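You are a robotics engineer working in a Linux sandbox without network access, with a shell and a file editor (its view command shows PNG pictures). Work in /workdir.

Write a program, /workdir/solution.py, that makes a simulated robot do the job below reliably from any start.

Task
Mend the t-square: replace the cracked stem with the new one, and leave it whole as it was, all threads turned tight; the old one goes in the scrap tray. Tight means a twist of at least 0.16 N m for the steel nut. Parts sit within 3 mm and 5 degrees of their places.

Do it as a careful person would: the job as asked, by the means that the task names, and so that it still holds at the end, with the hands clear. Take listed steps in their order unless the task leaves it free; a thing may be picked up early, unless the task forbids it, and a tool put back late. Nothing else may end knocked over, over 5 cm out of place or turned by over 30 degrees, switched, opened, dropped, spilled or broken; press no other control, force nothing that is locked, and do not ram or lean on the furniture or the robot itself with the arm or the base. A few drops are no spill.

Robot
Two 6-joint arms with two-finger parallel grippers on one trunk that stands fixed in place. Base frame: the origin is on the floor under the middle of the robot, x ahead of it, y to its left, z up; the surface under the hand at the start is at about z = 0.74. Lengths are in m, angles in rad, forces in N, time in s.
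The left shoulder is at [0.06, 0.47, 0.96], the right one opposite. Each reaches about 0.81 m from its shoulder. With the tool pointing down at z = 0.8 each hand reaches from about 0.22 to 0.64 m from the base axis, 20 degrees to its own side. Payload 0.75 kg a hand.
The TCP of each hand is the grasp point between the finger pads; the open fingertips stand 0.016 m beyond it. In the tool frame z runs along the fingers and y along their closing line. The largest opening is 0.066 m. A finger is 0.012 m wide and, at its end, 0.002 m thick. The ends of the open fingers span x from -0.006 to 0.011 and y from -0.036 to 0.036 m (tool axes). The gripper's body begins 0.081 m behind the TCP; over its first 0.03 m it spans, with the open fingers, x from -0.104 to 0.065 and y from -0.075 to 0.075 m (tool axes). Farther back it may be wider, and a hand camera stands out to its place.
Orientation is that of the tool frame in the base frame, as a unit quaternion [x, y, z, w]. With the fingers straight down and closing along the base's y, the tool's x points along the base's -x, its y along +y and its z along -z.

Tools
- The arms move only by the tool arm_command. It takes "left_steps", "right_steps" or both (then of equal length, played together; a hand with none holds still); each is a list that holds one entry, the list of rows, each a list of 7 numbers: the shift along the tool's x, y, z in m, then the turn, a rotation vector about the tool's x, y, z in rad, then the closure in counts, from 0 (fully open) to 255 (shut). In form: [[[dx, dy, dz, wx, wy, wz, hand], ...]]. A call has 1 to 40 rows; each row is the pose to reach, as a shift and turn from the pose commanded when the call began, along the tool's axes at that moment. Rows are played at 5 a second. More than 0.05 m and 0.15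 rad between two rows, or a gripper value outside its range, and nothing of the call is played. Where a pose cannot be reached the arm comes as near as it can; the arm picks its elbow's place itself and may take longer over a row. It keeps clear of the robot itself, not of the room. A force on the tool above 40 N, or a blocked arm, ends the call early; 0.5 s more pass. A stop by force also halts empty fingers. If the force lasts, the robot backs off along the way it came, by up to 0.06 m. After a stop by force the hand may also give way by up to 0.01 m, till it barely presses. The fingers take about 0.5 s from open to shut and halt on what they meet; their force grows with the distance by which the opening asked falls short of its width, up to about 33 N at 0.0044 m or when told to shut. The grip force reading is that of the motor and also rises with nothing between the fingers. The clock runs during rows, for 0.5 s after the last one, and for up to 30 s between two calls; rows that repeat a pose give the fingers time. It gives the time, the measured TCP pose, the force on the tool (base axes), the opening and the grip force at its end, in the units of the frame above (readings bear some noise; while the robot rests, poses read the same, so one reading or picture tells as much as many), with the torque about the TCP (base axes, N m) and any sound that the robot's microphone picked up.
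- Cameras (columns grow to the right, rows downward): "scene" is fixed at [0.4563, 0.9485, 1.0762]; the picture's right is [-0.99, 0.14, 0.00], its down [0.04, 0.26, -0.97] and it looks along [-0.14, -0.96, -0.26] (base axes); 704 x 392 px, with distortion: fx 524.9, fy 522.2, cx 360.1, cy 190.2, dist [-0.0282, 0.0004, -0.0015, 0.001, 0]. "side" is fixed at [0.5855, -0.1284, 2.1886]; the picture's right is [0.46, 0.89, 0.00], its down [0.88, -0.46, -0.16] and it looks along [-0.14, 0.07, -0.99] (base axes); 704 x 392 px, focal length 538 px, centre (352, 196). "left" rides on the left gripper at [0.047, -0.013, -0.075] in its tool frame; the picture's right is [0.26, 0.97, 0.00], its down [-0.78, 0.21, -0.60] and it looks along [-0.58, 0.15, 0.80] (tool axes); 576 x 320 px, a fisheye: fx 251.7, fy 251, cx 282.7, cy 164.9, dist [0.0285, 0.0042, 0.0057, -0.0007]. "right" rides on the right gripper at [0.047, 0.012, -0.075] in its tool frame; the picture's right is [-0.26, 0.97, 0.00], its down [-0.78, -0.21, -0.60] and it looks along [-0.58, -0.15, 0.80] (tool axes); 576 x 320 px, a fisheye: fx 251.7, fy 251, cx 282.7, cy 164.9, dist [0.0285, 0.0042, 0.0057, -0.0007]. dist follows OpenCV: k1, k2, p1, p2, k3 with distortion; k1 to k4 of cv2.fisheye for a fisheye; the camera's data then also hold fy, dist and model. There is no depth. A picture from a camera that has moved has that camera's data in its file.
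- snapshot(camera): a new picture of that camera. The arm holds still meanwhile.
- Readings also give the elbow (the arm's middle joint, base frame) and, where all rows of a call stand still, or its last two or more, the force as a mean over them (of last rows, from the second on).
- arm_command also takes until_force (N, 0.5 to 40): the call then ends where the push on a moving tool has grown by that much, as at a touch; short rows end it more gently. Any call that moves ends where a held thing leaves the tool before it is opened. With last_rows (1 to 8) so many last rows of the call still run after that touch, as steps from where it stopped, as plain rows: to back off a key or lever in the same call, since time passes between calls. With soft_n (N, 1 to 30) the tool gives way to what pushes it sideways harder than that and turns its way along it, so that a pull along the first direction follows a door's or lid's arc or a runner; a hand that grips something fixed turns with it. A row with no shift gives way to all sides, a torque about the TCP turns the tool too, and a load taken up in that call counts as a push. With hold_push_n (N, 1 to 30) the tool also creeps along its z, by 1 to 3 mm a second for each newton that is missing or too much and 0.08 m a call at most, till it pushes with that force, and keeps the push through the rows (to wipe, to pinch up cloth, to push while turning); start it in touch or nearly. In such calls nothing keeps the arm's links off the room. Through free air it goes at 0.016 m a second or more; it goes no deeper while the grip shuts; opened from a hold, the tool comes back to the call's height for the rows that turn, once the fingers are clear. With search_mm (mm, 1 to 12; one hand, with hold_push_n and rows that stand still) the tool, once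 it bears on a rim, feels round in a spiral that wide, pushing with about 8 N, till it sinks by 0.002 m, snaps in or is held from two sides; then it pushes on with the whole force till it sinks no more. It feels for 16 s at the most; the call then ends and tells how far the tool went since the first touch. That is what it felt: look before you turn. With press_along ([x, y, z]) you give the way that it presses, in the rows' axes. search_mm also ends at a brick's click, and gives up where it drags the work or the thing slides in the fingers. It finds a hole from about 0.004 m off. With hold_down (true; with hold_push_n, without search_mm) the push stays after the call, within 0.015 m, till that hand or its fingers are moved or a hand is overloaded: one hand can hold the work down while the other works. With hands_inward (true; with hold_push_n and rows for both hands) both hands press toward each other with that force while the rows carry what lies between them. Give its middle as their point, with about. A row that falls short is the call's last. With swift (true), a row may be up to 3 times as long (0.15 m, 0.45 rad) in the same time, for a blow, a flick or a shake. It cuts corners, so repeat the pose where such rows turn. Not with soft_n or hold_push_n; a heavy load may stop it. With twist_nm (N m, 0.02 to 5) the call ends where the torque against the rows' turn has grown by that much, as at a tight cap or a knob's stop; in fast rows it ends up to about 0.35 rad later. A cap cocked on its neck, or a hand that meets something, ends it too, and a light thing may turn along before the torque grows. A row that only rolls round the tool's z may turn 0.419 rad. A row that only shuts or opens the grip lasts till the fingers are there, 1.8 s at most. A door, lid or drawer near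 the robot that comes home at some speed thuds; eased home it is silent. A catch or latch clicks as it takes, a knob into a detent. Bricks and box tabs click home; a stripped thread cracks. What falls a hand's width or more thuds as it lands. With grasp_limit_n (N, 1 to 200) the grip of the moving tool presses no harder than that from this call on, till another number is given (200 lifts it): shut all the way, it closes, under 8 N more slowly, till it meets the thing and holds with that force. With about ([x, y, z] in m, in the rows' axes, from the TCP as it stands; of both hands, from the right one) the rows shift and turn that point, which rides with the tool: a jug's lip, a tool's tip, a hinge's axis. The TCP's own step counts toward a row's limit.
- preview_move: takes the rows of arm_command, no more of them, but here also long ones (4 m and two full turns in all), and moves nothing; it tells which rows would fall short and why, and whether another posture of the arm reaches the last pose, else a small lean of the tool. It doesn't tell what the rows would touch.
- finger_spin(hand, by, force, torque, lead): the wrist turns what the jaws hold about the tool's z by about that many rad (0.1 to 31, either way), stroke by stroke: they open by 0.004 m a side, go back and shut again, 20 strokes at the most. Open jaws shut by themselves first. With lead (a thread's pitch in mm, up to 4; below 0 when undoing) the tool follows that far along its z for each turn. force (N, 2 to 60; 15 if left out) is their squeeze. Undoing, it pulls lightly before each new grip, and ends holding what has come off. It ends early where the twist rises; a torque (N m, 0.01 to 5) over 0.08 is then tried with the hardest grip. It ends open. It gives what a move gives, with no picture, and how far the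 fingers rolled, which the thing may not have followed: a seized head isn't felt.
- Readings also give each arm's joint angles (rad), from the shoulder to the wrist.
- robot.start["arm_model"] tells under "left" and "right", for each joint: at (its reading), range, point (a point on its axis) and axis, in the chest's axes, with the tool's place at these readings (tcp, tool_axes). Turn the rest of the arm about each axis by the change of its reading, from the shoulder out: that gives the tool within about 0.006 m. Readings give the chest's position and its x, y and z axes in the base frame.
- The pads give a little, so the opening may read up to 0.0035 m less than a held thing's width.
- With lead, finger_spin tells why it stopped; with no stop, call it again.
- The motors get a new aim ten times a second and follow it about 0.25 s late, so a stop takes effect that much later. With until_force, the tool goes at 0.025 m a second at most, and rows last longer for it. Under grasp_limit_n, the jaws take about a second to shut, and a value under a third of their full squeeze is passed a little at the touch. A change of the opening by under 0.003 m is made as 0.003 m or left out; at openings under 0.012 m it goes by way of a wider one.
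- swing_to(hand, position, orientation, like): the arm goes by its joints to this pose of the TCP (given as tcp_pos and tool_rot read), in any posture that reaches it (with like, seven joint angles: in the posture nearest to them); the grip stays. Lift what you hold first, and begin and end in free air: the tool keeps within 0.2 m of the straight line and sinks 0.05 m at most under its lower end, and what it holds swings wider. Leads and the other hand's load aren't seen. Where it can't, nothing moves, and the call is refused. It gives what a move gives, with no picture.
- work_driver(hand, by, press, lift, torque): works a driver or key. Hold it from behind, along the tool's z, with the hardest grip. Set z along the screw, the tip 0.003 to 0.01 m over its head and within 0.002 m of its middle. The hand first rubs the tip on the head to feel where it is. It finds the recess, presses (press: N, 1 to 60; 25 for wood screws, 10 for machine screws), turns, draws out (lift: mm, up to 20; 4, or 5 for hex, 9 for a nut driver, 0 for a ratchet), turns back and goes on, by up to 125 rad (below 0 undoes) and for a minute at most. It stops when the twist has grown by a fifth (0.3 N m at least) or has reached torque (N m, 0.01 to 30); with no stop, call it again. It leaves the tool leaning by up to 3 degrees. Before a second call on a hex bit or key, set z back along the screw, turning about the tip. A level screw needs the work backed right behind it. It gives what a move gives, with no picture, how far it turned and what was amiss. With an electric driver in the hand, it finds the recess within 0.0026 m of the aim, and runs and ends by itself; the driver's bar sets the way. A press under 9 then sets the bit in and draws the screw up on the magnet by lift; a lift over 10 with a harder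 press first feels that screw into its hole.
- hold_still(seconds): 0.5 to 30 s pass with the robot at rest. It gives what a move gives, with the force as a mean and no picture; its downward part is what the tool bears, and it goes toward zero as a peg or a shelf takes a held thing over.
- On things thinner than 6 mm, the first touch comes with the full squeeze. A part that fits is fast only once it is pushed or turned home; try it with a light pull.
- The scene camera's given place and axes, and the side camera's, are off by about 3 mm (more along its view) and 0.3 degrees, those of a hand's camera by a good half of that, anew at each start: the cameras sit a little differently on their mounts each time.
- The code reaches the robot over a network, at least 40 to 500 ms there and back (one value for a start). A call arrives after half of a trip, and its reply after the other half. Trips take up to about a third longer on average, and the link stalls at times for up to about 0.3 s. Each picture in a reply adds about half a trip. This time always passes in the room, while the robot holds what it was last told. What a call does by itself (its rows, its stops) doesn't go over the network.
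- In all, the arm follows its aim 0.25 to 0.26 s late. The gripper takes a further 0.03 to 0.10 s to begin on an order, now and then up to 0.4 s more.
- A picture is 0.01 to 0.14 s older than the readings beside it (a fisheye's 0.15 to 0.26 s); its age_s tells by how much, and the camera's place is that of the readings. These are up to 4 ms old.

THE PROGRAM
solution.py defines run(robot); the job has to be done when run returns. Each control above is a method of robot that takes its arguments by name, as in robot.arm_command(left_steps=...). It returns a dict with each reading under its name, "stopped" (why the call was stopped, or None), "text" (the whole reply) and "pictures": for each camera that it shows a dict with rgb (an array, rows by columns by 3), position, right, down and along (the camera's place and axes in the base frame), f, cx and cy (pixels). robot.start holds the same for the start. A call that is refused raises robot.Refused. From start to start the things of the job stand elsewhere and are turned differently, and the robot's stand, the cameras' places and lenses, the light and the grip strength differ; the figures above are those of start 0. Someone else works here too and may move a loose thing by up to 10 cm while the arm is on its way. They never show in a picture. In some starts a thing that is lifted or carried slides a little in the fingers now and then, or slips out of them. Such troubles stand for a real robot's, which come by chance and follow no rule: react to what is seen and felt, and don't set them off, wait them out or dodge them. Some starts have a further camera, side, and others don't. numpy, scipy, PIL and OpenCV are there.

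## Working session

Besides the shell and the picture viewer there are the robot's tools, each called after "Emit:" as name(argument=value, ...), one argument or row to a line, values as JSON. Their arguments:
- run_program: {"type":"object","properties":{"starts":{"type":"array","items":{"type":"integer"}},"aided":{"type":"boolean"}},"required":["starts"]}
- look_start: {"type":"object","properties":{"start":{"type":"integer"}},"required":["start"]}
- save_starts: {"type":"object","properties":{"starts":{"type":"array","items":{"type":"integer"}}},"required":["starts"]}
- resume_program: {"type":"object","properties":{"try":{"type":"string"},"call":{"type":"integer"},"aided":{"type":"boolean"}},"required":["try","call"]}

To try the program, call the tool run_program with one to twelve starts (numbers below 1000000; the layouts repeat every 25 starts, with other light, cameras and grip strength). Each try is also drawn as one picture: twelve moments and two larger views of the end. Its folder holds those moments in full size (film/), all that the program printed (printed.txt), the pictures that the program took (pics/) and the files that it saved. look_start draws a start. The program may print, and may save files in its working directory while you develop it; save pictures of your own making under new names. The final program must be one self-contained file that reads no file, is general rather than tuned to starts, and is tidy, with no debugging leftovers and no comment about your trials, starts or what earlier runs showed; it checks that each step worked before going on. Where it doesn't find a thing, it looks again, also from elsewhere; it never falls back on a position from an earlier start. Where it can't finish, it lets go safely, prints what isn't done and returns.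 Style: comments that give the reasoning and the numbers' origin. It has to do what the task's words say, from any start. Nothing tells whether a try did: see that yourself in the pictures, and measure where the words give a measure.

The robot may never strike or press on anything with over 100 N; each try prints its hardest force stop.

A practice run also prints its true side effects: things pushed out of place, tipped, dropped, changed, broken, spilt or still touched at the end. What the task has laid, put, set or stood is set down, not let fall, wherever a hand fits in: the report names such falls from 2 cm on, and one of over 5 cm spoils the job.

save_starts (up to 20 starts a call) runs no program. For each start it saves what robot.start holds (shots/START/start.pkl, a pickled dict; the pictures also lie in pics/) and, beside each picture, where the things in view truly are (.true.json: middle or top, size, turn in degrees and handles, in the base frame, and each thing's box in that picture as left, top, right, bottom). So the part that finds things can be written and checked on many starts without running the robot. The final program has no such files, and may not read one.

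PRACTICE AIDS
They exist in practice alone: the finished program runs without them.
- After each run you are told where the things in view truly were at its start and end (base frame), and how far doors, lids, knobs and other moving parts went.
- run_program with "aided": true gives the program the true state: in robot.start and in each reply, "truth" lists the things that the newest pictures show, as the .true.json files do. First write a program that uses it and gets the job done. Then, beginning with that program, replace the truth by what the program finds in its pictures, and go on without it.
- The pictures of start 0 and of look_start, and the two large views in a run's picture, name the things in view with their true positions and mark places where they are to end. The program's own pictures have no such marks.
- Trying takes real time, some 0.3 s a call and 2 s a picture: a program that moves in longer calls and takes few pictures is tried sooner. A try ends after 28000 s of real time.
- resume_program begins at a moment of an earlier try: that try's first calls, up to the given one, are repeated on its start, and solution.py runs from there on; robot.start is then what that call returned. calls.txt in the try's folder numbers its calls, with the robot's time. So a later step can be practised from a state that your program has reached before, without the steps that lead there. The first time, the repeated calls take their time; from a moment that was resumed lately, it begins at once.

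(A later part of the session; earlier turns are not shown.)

Emit:
run_program(
  starts=[1],
  aided=true,
)

```text
start 1: the program crashed; ended at 245 s after 155 calls; force stops 0; side effects: square nut is still touched; picture: runs/012_start1/film.png
truly, at the start (base frame, m): setting jig middle [0.39, 0.069, 0.754], turned -98.0 degrees; walnut square head middle [0.408, 0.208, 0.772], turned -98.0 degrees; new stem middle [0.461, -0.255, 0.762], turned 155.0 degrees; clamp strip middle [0.408, 0.208, 0.777], turned -98.0 degrees; steel nut middle [0.377, 0.212, 0.787], turned -98.0 degrees; steel nut middle [0.44, 0.204, 0.787], turned -98.0 degrees; cracked stem middle [0.391, 0.075, 0.771], turned -98.0 degrees; scrap tray top [0.471, 0.376, 0.744], turned -7.0 degrees; scrap tray middle [0.471, 0.376, 0.755], turned -7.0 degrees; spare stem board middle [0.461, -0.255, 0.75], turned 155.0 degrees
truly, at the end (base frame, m): setting jig middle [0.39, 0.069, 0.754], turned -98.0 degrees; walnut square head middle [0.408, 0.208, 0.772], turned -98.0 degrees; new stem middle [0.461, -0.255, 0.762], turned 155.0 degrees; clamp strip middle [0.408, 0.208, 0.777], turned -97.0 degrees; steel nut middle [0.339, 0.148, 0.76], turned -111.0 degrees; steel nut middle [0.453, 0.136, 0.772], turned -109.0 degrees; cracked stem middle [0.392, 0.075, 0.771], turned -97.0 degrees; scrap tray top [0.471, 0.376, 0.744], turned -7.0 degrees; spare stem board middle [0.461, -0.255, 0.75], turned 155.0 degrees; scrap tray middle [0.471, 0.376, 0.755], turned -7.0 degrees
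.7 0.5] j6 0.19 w 0.0217 F [-2.2, 2.6, 2.4] Mz -0.01 g 26.4  
[90] look setting jig 0.78 185 [ 0.29  0.16 -0.27] [ 0.06 -0.03 -0.03] err [-1.65  0.4   2.42] [-1.5   1.28  1.54]
[90] see first nut 0.41 14 [ 0.52  0.22 -0.  ] [0. 0. 0.]
[90] checkpoint nut0
[94] look setting jig 0.72 354 [1.77 1.05 0.01] [-0.29 -0.3   0.17] err [ 0.   -0.76  2.43] [-1.9   1.4   1.78]
[106] look setting jig 0.69 266 [-0.24  0.1   0.36] [0.14 0.07 0.07] err [ 0.   -0.64  2.79] [-1.77  1.31  1.79]
[117] look setting jig 0.68 256 [ 0.23 -0.21  0.21] [ 0.11  0.02 -0.05] err [-0.04 -0.71  3.  ] [-1.7   1.22  1.77]
[125] look setting jig 0.68 273 [-0.08 -0.3  -0.08] [ 0.07 -0.01 -0.21] err [-0.12 -0.72  2.92] [-1.68  1.15  1.75]
[132] look setting jig 0.71 279 [ 0.08 -0.15  0.15] [ 0.08 -0.03 -0.05] err [-0.14 -0.74  3.07] [-1.67  1.06  1.74]
[138] look setting jig 0.70 276 [ 0.17  0.72 -0.  ] [ 0.07 -0.03  0.17] err [-0.04 -0.72  3.07] [-1.66  0.98  1.76]
[145] look setting jig 0.71 279 [-0.01  0.02  0.1 ] [ 0.06 -0.05 -0.31] err [-0.05 -0.7   3.17] [-1.68  0.91  1.72]
[152] look setting jig 0.65 154 [-0.19  1.31 -0.35] [-0.02 -0.23 -0.1 ] err [1.   0.07 2.82] [-1.89  0.82  1.67]
[152] see second nut 0.52 13 [-0.46 -0.45  0.17] [-1.09  1.    0.  ]
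[155] look setting jig 0.67 162 [-0.57 -1.42 -0.16] [-0.58  0.22 -0.38] err [-0.45 -0.24  2.66] [-2.01  1.43  1.34]
[155] see second nut 0.38 10 [ 0.41  0.37 -0.1 ] [ 0.09 -0.06  0.  ]
Traceback (most recent call last):
  File "solution.py", line 1299, in run
    main(job)
    ~~~~^^^^^
  File "solution.py", line 1314, in main
    f(); s.step=k+1; checkpoint(s,name)
    ~^^
  File "solution.py", line 1310, in <lambda>
    steps=[('survey',lambda:survey(s)),('nut0',lambda:s.unscrew(s.nuts[0])),('nut1',lambda:s.unscrew(s.nuts[1])),('strip',s.remove_strip),('scrap',s.scrap_old_stem),
                                                                                           ~~~~~~~~~^^^^^^^^^^^
  File "solution.py", line 1152, in unscrew
    self.set_aside(arm, nut)
    ~~~~~~~~~~~~~~^^^^^^^^^^
  File "solution.py", line 1054, in set_aside
    self.see_held(view, part)
    ~~~~~~~~~~~~~^^^^^^^^^^^^
  File "solution.py", line 1006, in see_held
    raise GiveUp(f"the {part.name} is lost")
<run_path>.GiveUp: the second nut is lost
```

```bash
cd /workdir && ls && wc -l parts/*.py && cat parts/10_geometry.py parts/20_models.py
```

```text
aided.py
build.sh
bundle.py
dev.py
e1.py
e2.py
e3.py
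e4.py
e5.py
e_base.py
err1.py
exp_base.py
exp_common.py
fing.py
fingers0.py
geo1.py
geo2.py
harness.py
kin0.py
lag.py
lay.py
mont.py
parts
pics
reach.py
res.py
runs
shots
show.py
solution.py
start0
summ.py
tips.py
tri.py
v
  130 parts/10_geometry.py
  131 parts/20_models.py
  204 parts/30_fit.py
  298 parts/40_arm.py
   77 parts/50_world.py
  100 parts/60_eyes.py
  313 parts/70_job.py
 1253 total
import cv2
import numpy as np
from scipy.ndimage import maximum_filter1d
from scipy.spatial.transform import Rotation

MM = 1e-3
DEG = np.pi / 180
UP = np.array([0.0, 0.0, 1.0])


# ---------------------------------------------------------------- poses (4 x 4 matrices)

def turn(vector):
    return Rotation.from_rotvec(vector).as_matrix()


def turn_of(matrix):
    return Rotation.from_matrix(matrix).as_rotvec()


def pose(position=(0, 0, 0), rotation=None):
    T = np.eye(4)
    T[:3, 3] = position
    if rotation is not None:
        T[:3, :3] = rotation
    return T


def flat_pose(x, y, z, yaw=0.0):
    return pose((x, y, z), turn(UP * yaw))


def inverse(T):
    return pose(-T[:3, :3].T @ T[:3, 3], T[:3, :3].T)


def apply(T, points):
    return np.asarray(points, float) @ T[:3, :3].T + T[:3, 3]


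def nudge(step):
    """The pose that a shift and a rotation vector, six numbers in all, stand for."""
    return pose(step[:3], turn(step[3:]))


def step_of(T):
    return np.r_[T[:3, 3], turn_of(T[:3, :3])]


def carry_over(T):
    """6 x 6 matrix that rewrites a small step in T's own axes as a step in the outer axes."""
    R, p = T[:3, :3], T[:3, 3]
    return np.block([[R, np.cross(p, R.T).T], [np.zeros((3, 3)), R]])


def spread(shift, angle):
    """Covariance of a step from standard deviations, one or three for each half."""
    return np.diag(np.r_[np.broadcast_to(shift, 3), np.broadcast_to(angle, 3)] ** 2)


def yaw_of(T):
    return np.arctan2(T[1, 0], T[0, 0])


def wrap(angle, period=2 * np.pi):
    return (angle + period / 2) % period - period / 2


def unit(v):
    v = np.asarray(v, float)
    return v / (np.linalg.norm(v, axis=-1, keepdims=True) + 1e-12)


# ---------------------------------------------------------------- pictures

class View:
    """One picture with its lens. `pose` is the camera's place as the robot gives it."""

    def __init__(self, picture):
        self.rgb = np.asarray(picture["rgb"], np.float32)
        self.height, self.width = self.rgb.shape[:2]
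        self.focal = np.array([picture["f"], picture.get("fy", picture["f"])])
        self.centre = np.array([picture["cx"], picture["cy"]])
        self.fisheye = picture.get("model") == "fisheye"
        self.dist = np.r_[picture.get("dist", []), np.zeros(5)][:5]
        axes = np.array([picture["right"], picture["down"], picture["along"]]).T
        self.pose = pose(picture["position"], Rotation.from_matrix(axes).as_matrix())
        # In logarithms a shadow only adds a constant, so an edge keeps its contrast in the
        # shade of the hand. The 6 grey levels keep the grain of black pixels from blowing up.
        self.log = np.log(cv2.GaussianBlur(self.rgb, (0, 0), 0.6) + 6)

    def project(self, points):
        """Pixels of points in camera axes (OpenCV's two lens models)."""
        x, y, z = np.moveaxis(np.asarray(points, float), -1, 0)
        k = self.dist
        if self.fisheye:
            r = np.hypot(x, y) + 1e-12
            t = np.minimum(np.arctan2(r, z), 2.0)
            scale = t * (1 + k[0] * t**2 + k[1] * t**4 + k[2] * t**6 + k[3] * t**8) / r
            u, v = x * scale, y * scale
        else:
            z = np.maximum(z, 0.5 * np.hypot(x, y) + 1e-9)
            x, y = x / z, y / z
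            r2 = x * x + y * y
            radial = 1 + k[0] * r2 + k[1] * r2**2 + k[4] * r2**3
            u = x * radial + 2 * k[2] * x * y + k[3] * (r2 + 2 * x * x)
            v = y * radial + 2 * k[3] * x * y + k[2] * (r2 + 2 * y * y)
        return np.stack([u, v], -1) * self.focal + self.centre

    def rays(self, pixels):
        """Unit directions, in camera axes, of the hand camera's pixels."""
        xy = (np.asarray(pixels, float) - self.centre) / self.focal
        r = np.linalg.norm(xy, axis=-1, keepdims=True) + 1e-12
        t, k = np.minimum(r, 1.6), self.dist
        for _ in range(6):
            t = np.minimum(r, 1.6) / (1 + k[0] * t**2 + k[1] * t**4 + k[2] * t**6 + k[3] * t**8)
        return np.concatenate([xy / r * np.sin(t), np.cos(t)], -1)

    def inside(self, pixels, margin=3):
        u, v = pixels[..., 0], pixels[..., 1]
        ok = (u > margin) & (v > margin) & (u < self.width - 1 - margin) & (v < self.height - 1 - margin)
        if self.fisheye:  # its picture is a disc as wide as the frame
            ok &= np.linalg.norm(pixels - self.centre, axis=-1) < 0.485 * self.width - margin
        return ok

    def sample(self, image, pixels):
        """Values of `image` at a 2-D array of pixels."""
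        pixels = np.asarray(pixels, np.float32)
        return cv2.remap(image, pixels[..., 0], pixels[..., 1], cv2.INTER_LINEAR,
                         borderMode=cv2.BORDER_REPLICATE)


# ---------------------------------------------------------------- shapes of the things

# Colours in full light. Only their ratios count, so exposure and colour cast drop out.
COLOURS = {
    "mat": (120, 160, 125), "plate": (205, 205, 205), "board": (150, 150, 150),
    "maple": (235, 200, 150), "ebony": (55, 50, 48), "walnut": (115, 75, 55),
    "block": (220, 180, 115), "strip": (50, 50, 52), "steel": (190, 190, 185),
    "brass": (215, 180, 100), "hole": (30, 25, 20), "tray": (200, 70, 65), "finger": (40, 40, 40),
}
LOG_COLOUR = {name: np.log(np.array(rgb, float)) for name, rgb in COLOURS.items()}
SIDE_SHADE = np.log(0.65)  # the lamps hang overhead, so upright faces are the darker ones


class Prism:
    """An upright convex prism; outline (counter-clockwise) and heights are given in mm."""

    def __init__(self, outline, low, high, material, pitch=4.0):
        self.outline = np.array(outline, float) * MM
        self.low, self.high, self.material, self.pitch = low * MM, high * MM, material, pitch * MM

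    def planes(self):
        along = np.roll(self.outline, -1, 0) - self.outline
        normal = unit(np.c_[along[:, 1], -along[:, 0], np.zeros(len(along))])
        offset = (normal[:, :2] * self.outline).sum(1)
        return np.vstack([normal, UP, -UP]), np.r_[offset, self.high, -self.low]

    def rims(self):
        """Points and tangents along the upper and the lower rim."""
        points, tangents = [], []
        for a, b in zip(self.outline, np.roll(self.outline, -1, 0)):
            length = np.linalg.norm(b - a)
            count = max(1, int(round(length / max(self.pitch, length / 40))))
            for share in (np.arange(count) + 0.5) / count:
                for z in (self.high, self.low) if self.high - self.low > MM else (self.high,):
                    points.append(np.r_[a + share * (b - a), z])
                    tangents.append(np.r_[(b - a) / length, 0])
        return np.array(points), np.array(tangents)


def box(x0, x1, y0, y1, low, high, material, pitch=4.0):
    x0, x1 = sorted((x0, x1))
    y0, y1 = sorted((y0, y1))
    return Prism([(x0, y0), (x1, y0), (x1, y1), (x0, y1)], low, high, material, pitch)


def disc(x, y, radius, low, high, material, sides=24):
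    a = np.arange(sides) * 2 * np.pi / sides
    r = radius / np.cos(np.pi / sides)
    return Prism(np.c_[x + r * np.cos(a), y + r * np.sin(a)], low, high, material)


class Shape:
    """A rigid thing made of prisms, with points along its rims to look for in pictures."""

    def __init__(self, prisms):
        self.prisms = prisms
        self.planes = [p.planes() for p in prisms]
        rims = [p.rims() for p in prisms]
        self.points = np.vstack([r[0] for r in rims])
        self.tangents = np.vstack([r[1] for r in rims])
        self.owner = np.concatenate([np.full(len(r[0]), k) for k, r in enumerate(rims)])

    def hit(self, T, rays):
        """Distance and log colour at which the camera's rays meet this shape, posed at T."""
        eye, rays = inverse(T)[:3, 3], rays @ T[:3, :3]
        depth, colour = np.full(len(rays), np.inf), np.zeros((len(rays), 3))
        which = np.full(len(rays), -1)
        for k, (normal, offset) in enumerate(self.planes):
            rate = rays @ normal.T + 1e-12
            t = (offset - normal @ eye) / rate
            entries = np.where(rate < 0, t, -np.inf)
            enter, leave = entries.max(1), np.where(rate > 0, t, np.inf).min(1)
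            first = (enter < leave) & (enter > 0) & (enter < depth)
            upright = entries[first].argmax(1) < len(offset) - 2
            depth[first], which[first] = enter[first], k
            colour[first] = LOG_COLOUR[self.prisms[k].material] + SIDE_SHADE * upright[:, None]
        return depth, colour, which


def pair(make):
    return make(1) + make(-1)


def hole(x, y, radius, top):
    return disc(x, y, radius, top - 0.1, top + 0.02, "hole", 12)


def rounded_bar(radius, reach, low, high, material):
    a = np.linspace(0, np.pi, 9)
    end = np.c_[radius * np.cos(a), reach + radius * np.sin(a)]
    return Prism(np.vstack([end, -end]), low, high, material)


# The parts' sizes in mm, measured in close pictures. The jig's frame has its origin on the mat
# under the middle of the two studs, x along the stem toward its tail, z up. Stem, strip and nut
# have theirs in their lower faces, at the middle of their holes.
STUD_Y, STUD_TOP, PLATE_TOP = 32 * MM, 51 * MM, 14 * MM
STEM_SEAT, STRIP_SEAT, NUT_SEAT, BOARD_SEAT = 28 * MM, 33 * MM, 41 * MM, 20 * MM
STEM_WIDTH, STRIP_WIDTH, NUT_WIDTH = 44 * MM, 24 * MM, 23 * MM
STEM_HEIGHT, STRIP_HEIGHT, NUT_HEIGHT = 5 * MM, 8 * MM, 13 * MM
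JIG = Shape(
    [box(-35, 315, -90, 90, 0, 14, "plate"), box(-18, 18, -75, 75, 14, 27.3, "walnut"),
     box(245, 265, -30, 30, 14, 28, "block")]
    + pair(lambda s: [box(-14, 14, s * 75.5, s * 84, 14, 22, "block"),
                      box(18.4, 27, s * 44, s * 72, 14, 22, "block"),
                      box(-27, -18.4, s * 44, s * 72, 14, 22, "block"),
                      disc(0, s * 32, 3, 28, 50.7, "brass", 12)]))
STEM = Shape(
    [Prism([(-18, -46), (18, -46), (36, -22), (36, 22), (18, 46), (-18, 46)], 0, 5, "maple"),
     box(36, 286, -19.2, 19.2, 0, 5, "maple"), hole(268, 0, 3.5, 5)]
    + pair(lambda s: [box(36, 281, s * 19.2, s * 22, 0, 5, "ebony"), hole(0, s * 32, 3.3, 5)]))
STRIP = Shape([rounded_bar(12, 35, 0, 8, "strip")] + pair(lambda s: [hole(0, s * 32, 3.3, 8)]))
TRAY = Shape([box(-185, 185, -70, 70, 0, 30, "tray")])
BOARD = Shape([box(-26, 294, -55, 55, 0, 8, "board"), box(34, 44, -32, 32, 8, 20, "block"),
               box(227, 237, -32, 32, 8, 20, "block")])
NUT = Shape([disc(0, 0, 11.5, 0, 13, "steel"), hole(0, 0, 3.3, 13)])

# Straight stretches of the +y finger's outline in the tool frame, shut (mm): two ends, a point
# inside the finger, and how many points to look at. Triangulated from the jaws' known travel.
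FINGER_LINES = [((-2.64, 0.3, 14), (-25.02, 6.45, -48), (8, 4, -20), 20),
                ((8.4, 3.23, 15), (15.02, 17.31, -18), (3, 3, 0), 14),
                ((6, 0, 16.87), (-2, 0, 16.28), (3, 2, 10), 5),
                ((24.26, 13, -43), (25.03, 22, -43), (20, 17, -50), 5)]
# Corners of a finger's blade and of its knuckle, for the part of the picture that they hide.
FINGER_HULLS = [[(8.4, 0, 17), (8.4, 3.3, 17), (-2.6, 0, 16.5), (-25, 6, -48), (19, 26, -38),
                 (-15, 27, -55), (19, 5, -38)],
                [(-25, 6, -48), (0, 5, -75), (17, 27, -75), (25, 27, -53), (25, 26, -42),
                 (25, 7, -45), (19, 26, -38), (-15, 27, -55)]]
TIP = 16 * MM  # the fingertips stand this far beyond the TCP
```

```bash
cd /workdir && cat parts/30_fit.py parts/40_arm.py
```

```text
# ---------------------------------------------------------------- fitting shapes to pictures

class Edges:
    """Edge points in camera axes, with their pixels, normals and the colour step to expect."""

    def __init__(self, view, points, tangents, contrast=None, any_hue=False):
        self.view, self.points, self.tangents = view, points, tangents
        self.contrast, self.any_hue = contrast, any_hue
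        self.pixels = view.project(points)
        self.along = unit(view.project(points + 1e-5 * tangents) - self.pixels)
        self.normal = np.c_[-self.along[:, 1], self.along[:, 0]]

    def only(self, keep):
        contrast = None if self.contrast is None else self.contrast[keep]
        return Edges(self.view, self.points[keep], self.tangents[keep], contrast, self.any_hue)

    def jacobian(self):
        """Pixels that each point moves along its normal for a small step in camera axes."""
        moved = [self.view.project(self.points + 1e-6 * e) - self.pixels for e in np.eye(3)]
        shift = np.stack([(m * self.normal).sum(1) for m in moved], 1) / 1e-6
        return np.c_[shift, np.cross(self.points, shift)]

    def profiles(self, image, offsets):
        """The picture across each edge, averaged over 3 pixels along it against the grain."""
        grid = self.pixels[:, None] + offsets[None, :, None] * self.normal[:, None]
        return sum(self.view.sample(image, grid + k * self.along[:, None]) for k in (-1, 0, 1)) / 3

    def answer(self, step):
        """How well colour steps (point x offset x channel) agree with the expected one, 0 to 1.

        Shadows change brightness but not hue, so hue counts three times as much.
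        """
        def stretched(c):
            grey = c.mean(-1, keepdims=True)
            return grey + (c - grey) * (0 if self.any_hue else 3)
        want, got = stretched(self.contrast)[:, None], stretched(step)
        size = np.linalg.norm(want, axis=-1)
        along = (want * got).sum(-1) / size
        stray = np.sqrt(np.maximum((got**2).sum(-1) - along**2, 0))
        return np.tanh(np.maximum(along - 0.6 * stray, 0) / (0.15 + 0.25 * size))

    def table(self, reach):
        """Agreement at whole-pixel offsets from -reach to reach along each normal."""
        values = self.profiles(self.view.log, np.arange(-reach - 1, reach + 2.0))
        return self.answer(values[:, 2:] - values[:, :-2])

    def locate(self, reach):
        """Offset and agreement of the best edge near each point, to a fraction of a pixel."""
        offsets = np.arange(-reach - 1, reach + 1.01, 0.5)
        values = self.profiles(self.view.rgb, offsets) + 6
        step = values[:, 4:] - values[:, :-4]
        agreement = self.answer(np.log(values[:, 4:] / values[:, :-4]))
        # The logarithm would pull the edge to its dark side, so the peak is taken on grey levels.
        slope = (step * unit(self.contrast)[:, None] / values.mean(1, keepdims=True)).sum(-1)
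        peak = np.zeros(slope.shape, bool)
        peak[:, 1:-1] = (slope[:, 1:-1] >= slope[:, :-2]) & (slope[:, 1:-1] > slope[:, 2:])
        offsets = offsets[2:-2]
        merit = peak * agreement * np.exp(-0.5 * (offsets / reach) ** 2)
        rows, k = np.arange(len(slope)), np.clip(merit.argmax(1), 1, len(offsets) - 2)
        a, b, c = slope[rows, k - 1], slope[rows, k], slope[rows, k + 1]
        fraction = np.clip((a - c) / (2 * (a - 2 * b + c) - 1e-9), -0.5, 0.5)
        return offsets[k] + 0.5 * fraction, (peak * agreement)[rows, k]


def visible_edges(view, shape, T, others=(), hidden=None):
    """The rim points of a shape that the camera sees and that part two different colours."""
    edges = Edges(view, apply(T, shape.points), shape.tangents @ T[:3, :3].T)
    keep = view.inside(edges.pixels) & (edges.points[:, 2] > 0.01)
    if hidden is not None:
        keep &= view.sample(hidden, edges.pixels[None])[0] == 0
    edges, owner = edges.only(keep), shape.owner[keep]
    distance = np.linalg.norm(edges.points, axis=1)
    colours, own, covered = [], False, False
    for offset in (-1.2, 1.2, -0.15, 0.15):
        rays = view.rays(edges.pixels + offset * edges.normal)
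        depth, colour, which = shape.hit(T, rays)
        colour[np.isinf(depth)] = LOG_COLOUR["mat"]
        for other, place in others:
            other_depth, other_colour, _ = other.hit(place, rays)
            nearer = other_depth < depth
            depth[nearer], colour[nearer], which[nearer] = other_depth[nearer], other_colour[nearer], -1
        colours.append(colour)
        if abs(offset) < 1:
            own, covered = own | (which == owner), covered | (depth < distance - 1.0 * MM)
    edges.contrast = colours[1] - colours[0]
    close = colours[3] - colours[2]
    # The fold between two faces of one material may be lit either way, so it is left out.
    distinct = np.abs(np.abs(close) + SIDE_SHADE).max(1) > 0.001
    keep = own & ~covered & distinct & (np.linalg.norm(close, axis=1) > 0.1)
    keep &= (unit(close) * unit(edges.contrast)).sum(1) > 0.8
    keep &= np.abs((unit(edges.points) * edges.tangents).sum(1)) < 0.97
    return edges.only(keep)


class Fit:
    """A pose in camera axes, its covariance, and the share of the expected edges that were found."""

    def __init__(self, T, covariance=None, support=0.0, count=0, information=None):
        self.T, self.covariance, self.support, self.count = T, covariance, support, count
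        self.information = information


def search(edges, covariance, rng):
    """The step within the prior that brings most points onto edges: a shrinking random search."""
    J = edges.jacobian()
    root = np.linalg.cholesky(covariance + 1e-14 * np.eye(6))
    motion = J @ root
    reach = int(np.clip(3 * np.percentile(np.linalg.norm(motion, axis=1), 80), 4, 70))
    table = edges.table(reach)
    rows = np.arange(len(J))
    samples = np.vstack([np.zeros(6), 1.2 * rng.standard_normal((6000, 6))])
    blur = reach / 9
    while True:
        width = 2 * int(blur) + 1
        wide = cv2.blur(maximum_filter1d(table, width, axis=1), (width, 1))
        wide = np.pad(wide - 0.8 * wide.mean(1, keepdims=True), ((0, 0), (1, 1)))
        index = np.clip(np.rint(samples @ motion.T).astype(int) + reach + 1, 0, 2 * reach + 2)
        score = wide[rows, index].mean(1) - 0.002 * (samples**2).sum(1)
        best = samples[np.argsort(-score)[:40]]
        if blur < 0.6:
            return root @ best[0]
        # Scatter anew around the best, by as much as moves the points about one blur width.
        local = np.linalg.inv(motion.T @ motion / len(J) / (0.6 * blur) ** 2 + 4 * np.eye(6))
        scatter = rng.standard_normal((2000, 6)) @ np.linalg.cholesky(local).T
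        samples = np.vstack([best, np.repeat(best, 50, 0) + scatter])
        blur *= 0.7


def fit(edges_at, T, covariance, least=12):
    """Fits a pose to a picture. `edges_at(T)` gives the edges to expect at a pose."""
    rng = np.random.default_rng(0)
    guess, prior = T, np.linalg.inv(covariance + 1e-14 * np.eye(6))
    edges = edges_at(T)
    if len(edges.points) < least:
        return Fit(T)
    stride = 1 + len(edges.points) // 400
    T = nudge(search(edges.only(slice(None, None, stride)), covariance, rng)) @ T
    for reach in (4, 3, 2, 2):
        edges = edges_at(T)
        if len(edges.points) < least:
            return Fit(T)
        offset, agreement = edges.locate(reach)
        J, step, error = edges.jacobian(), np.zeros(6), step_of(T @ inverse(guess))
        for _ in range(5):
            miss = offset - J @ step
            # Neighbouring points err together, so each counts as good to a whole pixel only.
            weight = agreement**2 / (1 + (miss / (0.3 * reach)) ** 2) ** 2
            information = J.T @ (weight[:, None] * J)
            step = np.linalg.solve(information + prior, J.T @ (weight * offset) - prior @ error)
        T = nudge(step) @ T
    found = (agreement > 0.3) & (np.abs(offset - J @ step) < 1.0)
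    result = Fit(T, np.linalg.inv(information + prior), found.mean(), int(found.sum()), information)
    result.edges, result.found, result.miss = edges, found, offset - J @ step
    return result


def finger_points(points, side, opening):
    return (np.array(points, float) * MM + [0, opening / 2, 0]) * [1, side, 1]


def finger_edges(view, tool, opening):
    """The fingers' outline: dark inside, lighter outside, whatever lies behind it."""
    points, tangents, within = [], [], []
    for side in (1, -1):
        for a, b, inner, count in FINGER_LINES:
            a, b, inner = finger_points([a, b, inner], side, opening)
            points += list(np.linspace(a, b, count))
            tangents += [unit(b - a)] * count
            within += [inner] * count
    edges = Edges(view, apply(tool, points), np.array(tangents) @ tool[:3, :3].T, any_hue=True)
    outward = np.sign(((edges.pixels - view.project(apply(tool, within))) * edges.normal).sum(1))
    edges.contrast = outward[:, None] * np.ones(3)
    return edges.only(view.inside(edges.pixels, 8))


def finger_mask(view, tool, opening):
    mask = np.zeros((view.height, view.width), np.uint8)
    for side in (1, -1):
        for hull in FINGER_HULLS:
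            corners = apply(tool, finger_points(hull, side, opening))
            # Straight edges bend in a fisheye, so points between the corners are added.
            cloud = np.vstack([(1 - t) * corners[:, None] + t * corners for t in (0, 0.25, 0.5)])
            outline = cv2.convexHull(view.project(cloud.reshape(-1, 3)).astype(np.int32))
            cv2.fillConvexPoly(mask, outline, 1)
    return cv2.dilate(mask, np.ones((9, 9), np.uint8)).astype(np.float32)


class Group(Shape):
    """Several shapes that lie together, each at its own pose."""

    def __init__(self, members):
        self.prisms, self.planes, points, tangents, owner = [], [], [], [], []
        for shape, T in members:
            owner.append(shape.owner + len(self.prisms))
            self.prisms += shape.prisms
            for normal, offset in shape.planes:
                normal = normal @ T[:3, :3].T
                self.planes.append((normal, offset + normal @ T[:3, 3]))
            points.append(apply(T, shape.points))
            tangents.append(shape.tangents @ T[:3, :3].T)
        self.points, self.tangents = np.vstack(points), np.vstack(tangents)
        self.owner = np.concatenate(owner)


# ---------------------------------------------------------------- the arms

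class GiveUp(Exception):
    """A step could not be finished; the text says which."""


MOVING = [0, 1, 3, 4, 5, 6]  # the third of the seven joints read is fixed
BIG, WRIST = slice(0, 3), slice(3, 6)
OPENING = 0.066


def downward(yaw):
    """Fingers straight down, the side away from the camera (the tool's -x) facing `yaw`."""
    return turn(UP * yaw) @ np.diag([-1.0, 1.0, -1.0])


def heading(T):
    return np.arctan2(-T[1, 0], -T[0, 0])


def raised(T, height):
    return pose(UP * height) @ T


class Chain:
    """The arm's kinematics, from the axes that the robot gives at the start."""

    def __init__(self, model, chest):
        self.zero = np.array(model["at"])[MOVING]
        self.low, self.high = np.array(model["range"])[MOVING].T
        self.points = np.array(model["point"])[MOVING] + chest
        self.axes = unit(np.array(model["axis"])[MOVING])
        self.tool = pose(np.array(model["tcp"]) + chest,
                         Rotation.from_matrix(np.array(model["tool_axes"]).T).as_matrix())
        self.shoulder = self.points[1]
        self.roll_sense = float(np.sign(self.axes[5] @ self.tool[:3, 2]))

    def forward(self, q, jacobian=False):
        T, lines = np.eye(4), []
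        for point, axis, R in zip(self.points, self.axes, turn(self.axes * (q - self.zero)[:, None])):
            lines.append((apply(T, point), T[:3, :3] @ axis))
            T = T @ pose(point - R @ point, R)
        T = T @ self.tool
        if not jacobian:
            return T
        points, axes = np.array(lines).transpose(1, 0, 2)
        return T, np.c_[np.cross(axes, T[:3, 3] - points), axes].T

    def solve(self, target, q):
        """Joint angles for a pose, near q; None if the arm does not get there."""
        q = np.array(q, float)
        for _ in range(40):
            T, J = self.forward(q, True)
            miss = gap(T, target)
            if np.abs(miss).max() < 1e-6:
                return q
            step = np.linalg.solve(J.T @ J + 1e-7 * np.eye(6), J.T @ miss)
            q += step * min(1, 0.4 / np.abs(step).max())
            q[2] = max(q[2], self.low[2] + 0.02)  # the elbow stays up
        return None

    def allows(self, q, margin=0.04):
        return q is not None and (q > self.low + margin).all() and (q < self.high - margin).all()


def gap(a, b):
    """Shift and turn, in base axes, from pose a to pose b."""
    return np.r_[b[:3, 3] - a[:3, 3], turn_of(b[:3, :3] @ a[:3, :3].T)]


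def shifted(T, step):
    step = np.r_[step, np.zeros(6)][:6]
    return pose(T[:3, 3] + step[:3], turn(step[3:]) @ T[:3, :3])


class Arm:
    """One arm, commanded in true poses of its TCP.

    Three things stand between a command and the fingertips. Friction lets the big joints trail
    their command by up to `play`, so every row is pushed on by that much in the way the joint
    has to go. The light wrist joints scatter by about 3 mrad around a steady lag, so only their
    mean lag (`sag`) is made up for. And the readings are some mm and degrees off the truth:
    `error` (shift and turn about the TCP, in axes that swing with the arm) is kept up to date
    from the hand camera's pictures.
    """

    SCATTER = 3e-3

    def __init__(self, robot, side):
        self.robot, self.side = robot, side
        self.chain = Chain(robot.start["arm_model"][side], np.array(robot.start["chest position"]))
        self.error = np.zeros(6)
        self.play = np.array([3.0, 10.0, 7.0, 0, 0, 0]) * 1e-3  # until it is measured
        self.sag, self.slack, self.doubt = np.zeros(6), np.zeros(6), 1.0
        self.closure = 0.0
        self.take(robot.start)
        self.command = self.q.copy()
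        self.mount = self.mount_covariance = None  # the tool's pose in its camera's axes

    def take(self, reply):
        """Notes a reply's readings. The TCP reads finer than the joints, so it refines them."""
        self.reply, side = reply, self.side
        q = np.array(reply[side + "_joint angles"])[MOVING]
        T, J = self.chain.forward(q, True)
        self.read = pose(reply[side + "_tcp_pos"], T[:3, :3])
        J = J[:3]
        self.q = q + J.T @ np.linalg.solve(J @ J.T + 0.02 * np.eye(3), self.read[:3, 3] - T[:3, 3])
        self.opening = reply[side + "_gripper_width"]

    def swing(self, T):
        """6 x 6 matrix from the axes of `error` to base axes, with the TCP at T."""
        return np.kron(np.eye(2), turn(UP * self.bearing(T)))

    def bearing(self, T):
        out = T[:2, 3] - self.chain.shoulder[:2]
        return np.arctan2(out[1], out[0])

    def true_pose(self, reading):
        return shifted(reading, self.swing(reading) @ self.error)

    @property
    def tool(self):
        """Where the TCP truly is."""
        return self.true_pose(self.read)

    @property
    def aim(self):
        """The joints' angles without the wrist's scatter."""
        return np.r_[self.q[BIG], (self.command - self.sag)[WRIST]]

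    def joints_at(self, T):
        """Joint angles for a true pose, the wrist within half a turn; None if out of reach."""
        chain, target = self.chain, shifted(T, -self.swing(T) @ self.error)
        q = np.array([0.0, 0.5, 1.4, 0.0, 1.25, 0.0])  # a middling posture, hand down
        q[0] = chain.zero[0] + wrap(self.bearing(T) - self.bearing(chain.tool)) * chain.axes[0, 2]
        q[5] = yaw_of(inverse(chain.forward(q)) @ target) * chain.roll_sense
        q = chain.solve(target, q)
        if q is not None:
            q[5] = wrap(q[5])
        return q if chain.allows(q) else None

    def reaches(self, T, spare=0.0):
        """Whether the TCP gets to T, and by `spare` farther out."""
        return self.joints_at(shifted(T, self.swing(T)[:3, 0] * spare)) is not None

    def line(self, q, goal, speed):
        """Joint angles, one for each row, along a straight line from q to the joints `goal`."""
        a, b = self.chain.forward(q), self.chain.forward(goal)
        # The wrist cannot pass its stop, so the turn about the vertical follows the joints.
        axes = self.chain.axes
        spin = (goal[0] - q[0]) * np.sign(axes[0, 2]) + (goal[5] - q[5]) * np.sign(axes[5, 2])
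        spin += wrap(yaw_of(b @ inverse(a)) - spin)
        rest = turn_of(turn(-UP * spin) @ b[:3, :3] @ a[:3, :3].T)
        count = int(np.ceil(max(np.linalg.norm(b[:3, 3] - a[:3, 3]) / (0.2 * speed),
                                (abs(spin) + np.linalg.norm(rest)) / 0.11, 1)))
        path = []
        for share in np.arange(1, count + 1) / count:
            T = pose(a[:3, 3] + share * (b[:3, 3] - a[:3, 3]),
                     turn(UP * spin * share) @ turn(rest * share) @ a[:3, :3])
            q = self.chain.solve(T, q)
            if not self.chain.allows(q, 0.0):
                raise GiveUp(f"the {self.side} arm cannot follow a way that it needs")
            path.append(q)
        return path

    def play_rows(self, rows, **options):
        self.take(self.robot.arm_command(**{self.side + "_steps": [rows]}, **options))
        self.closure = rows[-1][6]
        if self.reply["stopped"] or "out of reach" in self.reply["text"]:
            # The robot has changed the command by itself; the lag has to be learnt anew.
            self.command, self.slack, self.doubt = self.q + self.sag, np.zeros(6), 1.0
            return False
        return True

    def send(self, commands, **options):
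        """Plays joint commands as rows. False if the robot ended them early."""
        while commands:
            origin = inverse(self.chain.forward(self.command))
            steps = [step_of(origin @ self.chain.forward(c)) for c in commands[:40]]
            # Rows turn from the call's first pose, so a call ends before half a turn is reached.
            count = min([k for k, step in enumerate(steps) if np.linalg.norm(step[3:]) > 2.8] + [len(steps)])
            if not self.play_rows([[*map(float, step), self.closure] for step in steps[:count]], **options):
                return False
            self.command, commands = commands[count - 1].copy(), commands[count:]
        return True

    def follow(self, path, free=True, **options):
        """Moves the joints along a path, each pushed through its play; `free` if nothing is touched."""
        commands, last, slack = [], self.aim, self.slack.copy()
        before, offset = last.copy(), self.command - last - slack
        for q in path:
            moving = np.abs(q - last) > 4e-4
            slack = np.where(moving, np.sign(q - last) * self.play, slack)
            last = np.where(moving, q, last)
            commands.append(last + slack + offset)
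        if not self.send(commands + commands[-1:], **options):
            return False
        lag = self.command - self.q - offset
        self.slack[BIG] = lag[BIG]
        if free:
            # A joint that has moved trails by its whole play, which shows anew where its sag is.
            went = np.abs(self.q - before) > 3e-3
            self.slack[BIG] = np.where(went, slack, np.clip(lag, -self.play, self.play))[BIG]
            self.doubt += 1e-3**2 + (4e-3 * np.abs(last - before).max()) ** 2
            gain = self.doubt / (self.doubt + self.SCATTER**2)
            self.sag[WRIST] += gain * lag[WRIST]
            self.doubt *= 1 - gain
        return True

    def go(self, *poses, speed=0.15, **options):
        """Straight lines through true poses."""
        path, q = [], self.aim
        for T in poses:
            goal = self.joints_at(T)
            if goal is None:
                raise GiveUp(f"the {self.side} arm cannot reach {np.round(T[:3, 3], 3)}")
            path += self.line(q, goal, speed)
            q = goal
        return self.follow(path, **options)

    def miss(self, T, point):
        """How far the aim is from putting a point of the tool where T has it, and the Jacobian."""
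        reading, J = self.chain.forward(self.aim, True)
        reading[:3, 3] += self.read[:3, 3] - self.chain.forward(self.q)[:3, 3]
        J[:3] += np.cross(J[3:].T, reading[:3, :3] @ point).T
        return gap(self.true_pose(reading) @ pose(point), T @ pose(point)), J

    def settle(self, T, height=1.5 * MM, lean=0.8 * DEG, point=(0, 0, 0)):
        """Brings a point of the tool where T has it: to within `height`, and exactly across."""
        for tries in range(8, -1, -1):
            miss, J = self.miss(T, point)
            # The big joints stick and jump by millimetres, so the wrist does what it can.
            fine = np.r_[0, 0, 0, np.linalg.solve(J[[0, 1, 5], WRIST], miss[[0, 1, 5]])]
            rest = miss - J @ fine
            near = abs(rest[2]) < height and np.linalg.norm(rest[3:5]) < lean
            if near and (np.abs(fine).max() < 2e-3 or tries < 3) or not tries:
                return near
            self.follow([self.aim + (fine if near else np.linalg.solve(J, miss))])

    def feel_down(self, T, point, depth, stir=0.0):
        """Lowers a point of the tool through where T has it, and `depth` farther.

        Only the shoulder lowers, so the point runs on a known arc however that joint sticks,
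        and the wrist is set for the arc to pass through the place. With `stir`, the wrist then
        circles that wide around it.
        """
        miss, J = self.miss(T, point)
        joints, axes = [1, 3, 4, 5], [0, 1, 2, 5]
        solve = np.zeros((6, 4))
        solve[joints] = np.linalg.inv(J[np.ix_(axes, joints)])
        start, contact = self.aim, self.aim + solve @ miss[axes]
        last = max(contact[1] - depth / J[2, 1], start[1] + 1e-3)
        path = []
        for k, shoulder in enumerate(np.linspace(start[1], last, 24 if stir else 8)):
            radius, phase = stir * min(1, (k + 1) / 14), k * np.pi / 3.5
            path.append(contact + solve @ [radius * np.cos(phase), radius * np.sin(phase), 0,
                                           radius / 0.1 * np.sin(0.4 * phase)])
            path[-1][1] = shoulder
        path.append(np.r_[contact[0], last, contact[2:]])
        return self.follow(path, free=False)

    def measure_play(self):
        """Rocks the big joints to and fro; half of what each loses on turning round is its play."""
        swing = np.array([0.02, 0.045, -0.035, 0, 0, 0])
        centre, lags = self.command.copy(), []
        for way in (1, -1, 1):
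            for share in (0.75, 1.0):
                self.send([centre + way * share * swing] * 2)
            lags.append(self.command - self.q)
        self.sag, self.doubt = (lags[0] + lags[2] + 2 * lags[1]) / 4, self.SCATTER**2 / 3
        # Too much would overshoot back and forth; too little only takes one more correction.
        self.play[BIG] = np.clip(0.85 * np.abs(lags[0] + lags[2] - 2 * lags[1]) / 4, 1e-3, 0.02)[BIG]
        self.slack = np.sign(swing) * self.play

    def roll(self, angle, rate=0.4, **options):
        """Turns the last joint alone: by `angle` about the tool's z, `rate` rad a row."""
        count = max(1, int(np.ceil(abs(angle) / rate)))
        rows = [[0, 0, 0, 0, 0, float(angle * k / count), self.closure] for k in range(1, count + 1)]
        if not self.play_rows(rows, **options):
            return False
        self.command[5] += angle * self.chain.roll_sense
        self.doubt += (4e-3 * abs(wrap(angle))) ** 2
        return True

    def wind(self, to):
        """Rolls the tool to an angle, counted about its z from the middle of the wrist's range."""
        if abs(to - self.rolled) > 0.05:
            self.roll(to - self.rolled)

    @property
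    def rolled(self):
        return self.q[5] * self.chain.roll_sense

    def jaws(self, opening):
        """Opens or shuts the fingers to a width, the arm standing still."""
        self.play_rows([[0, 0, 0, 0, 0, 0, float(np.clip(255 * (1 - opening / OPENING), 0, 255))]] * 2)
```

```bash
cd /workdir && cat parts/50_world.py parts/60_eyes.py
```

```text
# ---------------------------------------------------------------- what is where

MAT = 0.74


class Thing:
    """Something that stands on the mat; its x, y and yaw are part of the map."""

    def __init__(self, name, shape, index):
        self.name, self.shape, self.span = name, shape, slice(index, index + 3)
        self.known = False


class Map:
    """A Kalman filter over both arms' reading errors and the things' places.

    A picture shows only how a thing lies to the camera. But things lie level at known heights,
    which gives the hand's true lean and height, and the arm's travel between pictures sorts
    out the rest.
    """

    ERROR = spread(5 * MM, 3 * DEG)  # "some millimetres and mostly 2 to 6 degrees"

    def __init__(self, arms):
        self.arms = arms
        self.spans = {arm: slice(6 * k, 6 * k + 6) for k, arm in enumerate(arms)}
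        self.state = np.zeros(6 * len(arms))
        self.covariance = np.kron(np.eye(len(arms)), self.ERROR)
        self.last = {arm: arm.read for arm in arms}

    def add(self, name, shape):
        thing = Thing(name, shape, len(self.state))
        self.state = np.r_[self.state, 0, 0, 0]
        self.covariance = np.pad(self.covariance, (0, 3))
        return thing

    def pose(self, thing):
        x, y, yaw = self.state[thing.span]
        return flat_pose(x, y, MAT, yaw)

    def put(self, thing, T, shift, angle):
        """Sets a thing's place anew, as uncertain as given."""
        self.state[thing.span], thing.known = (T[0, 3], T[1, 3], yaw_of(T)), True
        self.covariance[thing.span, :] = self.covariance[:, thing.span] = 0
        self.covariance[thing.span, thing.span] = np.diag([shift, shift, angle]) ** 2

    def loosen(self, thing, shift, angle):
        self.covariance[thing.span, thing.span] += np.diag([shift, shift, angle]) ** 2

    def drift(self, arm):
        """The reading error changes with posture: about 3 % of the way, and with the wrist's turn."""
        moved = gap(self.last[arm], arm.read)
        way, turned = np.linalg.norm(moved[:3]), np.linalg.norm(moved[3:])
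        self.last[arm] = arm.read
        span = self.spans[arm]
        self.covariance[span, span] += spread(min(0.25 * MM + 0.03 * way + 0.7 * MM * turned, 5 * MM),
                                              min(0.1 * DEG + 4 * DEG * way + 0.25 * DEG * turned, 1.5 * DEG))

    def expect(self, arm, thing):
        """The thing's pose in camera axes, how the state moves it, and its covariance."""
        camera = inverse(arm.tool @ inverse(arm.mount))
        T = self.pose(thing)
        H = np.zeros((6, len(self.state)))
        H[:, self.spans[arm]] = -carry_over(camera @ pose(arm.tool[:3, 3])) @ arm.swing(arm.read)
        H[:, thing.span] = carry_over(camera @ pose(T[:3, 3]))[:, [0, 1, 5]]
        return camera @ T, H, H @ self.covariance @ H.T

    def correct(self, arm, thing, found):
        expected, H, prior = self.expect(arm, thing)
        gain = self.covariance @ H.T @ np.linalg.inv(prior)
        self.state = self.state + gain @ step_of(found.T @ inverse(expected))
        self.covariance = self.covariance - gain @ (prior - found.covariance) @ gain.T
        self.covariance = (self.covariance + self.covariance.T) / 2
        for each in self.arms:
            each.error = self.state[self.spans[each]]


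# ---------------------------------------------------------------- the parts, and looking at them

class Part:
    """A part of the t-square. `place` is its pose on its holder: a Thing, an Arm or the mat (None)."""

    def __init__(self, name, shape, width, holder, place):
        self.name, self.shape, self.width = name, shape, width
        self.holder, self.place, self.home = holder, place, place
        self.sure = True  # its place is so well known that it helps to find its holder

    @property
    def known(self):
        return not isinstance(self.holder, Thing) or self.holder.known


def leeway(shift, angle, about=(0, 0, 0)):
    """Covariance of a pose in its own axes, from mm and degrees about one of its points."""
    A = carry_over(pose(about))
    return A @ spread(np.array(shift) * MM, np.array(angle) * DEG) @ A.T


class Bench:
    """What is known of the work, and the hand cameras that keep it up to date."""

    FOUND = 0.45  # share of a thing's edges that must show; wrong places stay under about 0.3

    def __init__(self, robot):
        self.robot = robot
        self.left, self.right = Arm(robot, "left"), Arm(robot, "right")
        self.map = Map([self.left, self.right])
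        self.jig = self.map.add("setting jig", JIG)
        self.tray = self.map.add("scrap tray", TRAY)
        self.board = self.map.add("spare stem board", BOARD)
        self.things = [self.jig, self.tray, self.board]
        self.old = Part("cracked stem", STEM, STEM_WIDTH, self.jig, pose(UP * STEM_SEAT))
        self.new = Part("new stem", STEM, STEM_WIDTH, self.board, pose(UP * BOARD_SEAT))
        self.new.home = self.old.home
        self.strip = Part("clamp strip", STRIP, STRIP_WIDTH, self.jig, pose(UP * STRIP_SEAT))
        self.nuts = [Part(name, NUT, NUT_WIDTH, self.jig, pose((0, y, NUT_SEAT)))
                     for name, y in (("first nut", -STUD_Y), ("second nut", STUD_Y))]
        self.parts = [self.old, self.new, self.strip] + self.nuts

    def where(self, item):
        if item is None:
            return pose()
        if isinstance(item, Arm):
            return item.tool
        if isinstance(item, Part):
            return self.where(item.holder) @ item.place
        return self.map.pose(item)

    def hand_to(self, part, holder):
        """The part stays where it is, but moves with another holder from now on."""
        part.place = inverse(self.where(holder)) @ self.where(part)
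        part.holder, part.sure = holder, False

    def snap(self, arm):
        view = View(self.robot.snapshot(camera=arm.side)["pictures"][arm.side])
        self.map.drift(arm)
        if arm.mount is None:
            # The camera sits some mm off its given place; the fingers' outline shows how.
            arm.mount = inverse(view.pose) @ arm.read
            found = fit(lambda T: finger_edges(view, T, arm.opening), arm.mount, spread(2 * MM, 0.12 * DEG))
            note("mount", found.support, inverse(found.T)[:3, 3] * 1e3)  # DEV
            if found.support > 0.5:
                arm.mount = found.T
        view.arm, view.hidden = arm, finger_mask(view, arm.mount, arm.opening)
        return view

    def match(self, view, shape, T, covariance, without):
        """Fits a shape (pose and covariance in camera axes) among all else that lies about."""
        camera = view.arm.mount @ inverse(view.arm.tool)
        others = [(item.shape, camera @ self.where(item))
                  for item in self.things + self.parts if item not in without and item.known]
        return fit(lambda T: visible_edges(view, shape, T, others, view.hidden), T, covariance)

    def look(self, view, thing):
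        """Corrects the map by what a picture shows of a thing and the parts on it."""
        riders = [part for part in self.parts if part.holder is thing and part.sure]
        shape = Group([(thing.shape, pose())] + [(part.shape, part.place) for part in riders])
        T, _, covariance = self.map.expect(view.arm, thing)
        found = self.match(view, shape, T, covariance, [thing] + riders)
        b = inverse(self.where(thing)) @ view.arm.tool  # DEV
        if found.support > self.FOUND:
            self.map.correct(view.arm, thing, found)
        a = inverse(self.where(thing)) @ view.arm.tool  # DEV
        note("look", thing.name, "%.2f %d" % (found.support, found.count), gap(b, a)[:3] * 1e3, gap(b, a)[3:] / DEG, "err", view.arm.error[:3] * 1e3, view.arm.error[3:] / DEG); keep(view, thing.name, found)  # DEV
        return found.support > self.FOUND

    def see(self, view, part, covariance):
        """Corrects a part's place by a picture; `covariance` is its leeway in its own axes."""
        T = view.arm.mount @ inverse(view.arm.tool) @ self.where(part)
        A = carry_over(T)
        found = self.match(view, part.shape, T, A @ covariance @ A.T, [part])
        d = step_of(inverse(T) @ found.T); note("see", part.name, "%.2f %d" % (found.support, found.count), d[:3] * 1e3, d[3:] / DEG); keep(view, part.name, found)  # DEV
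        if found.support > self.FOUND:
            part.place = part.place @ inverse(T) @ found.T
        return found.support > self.FOUND
```

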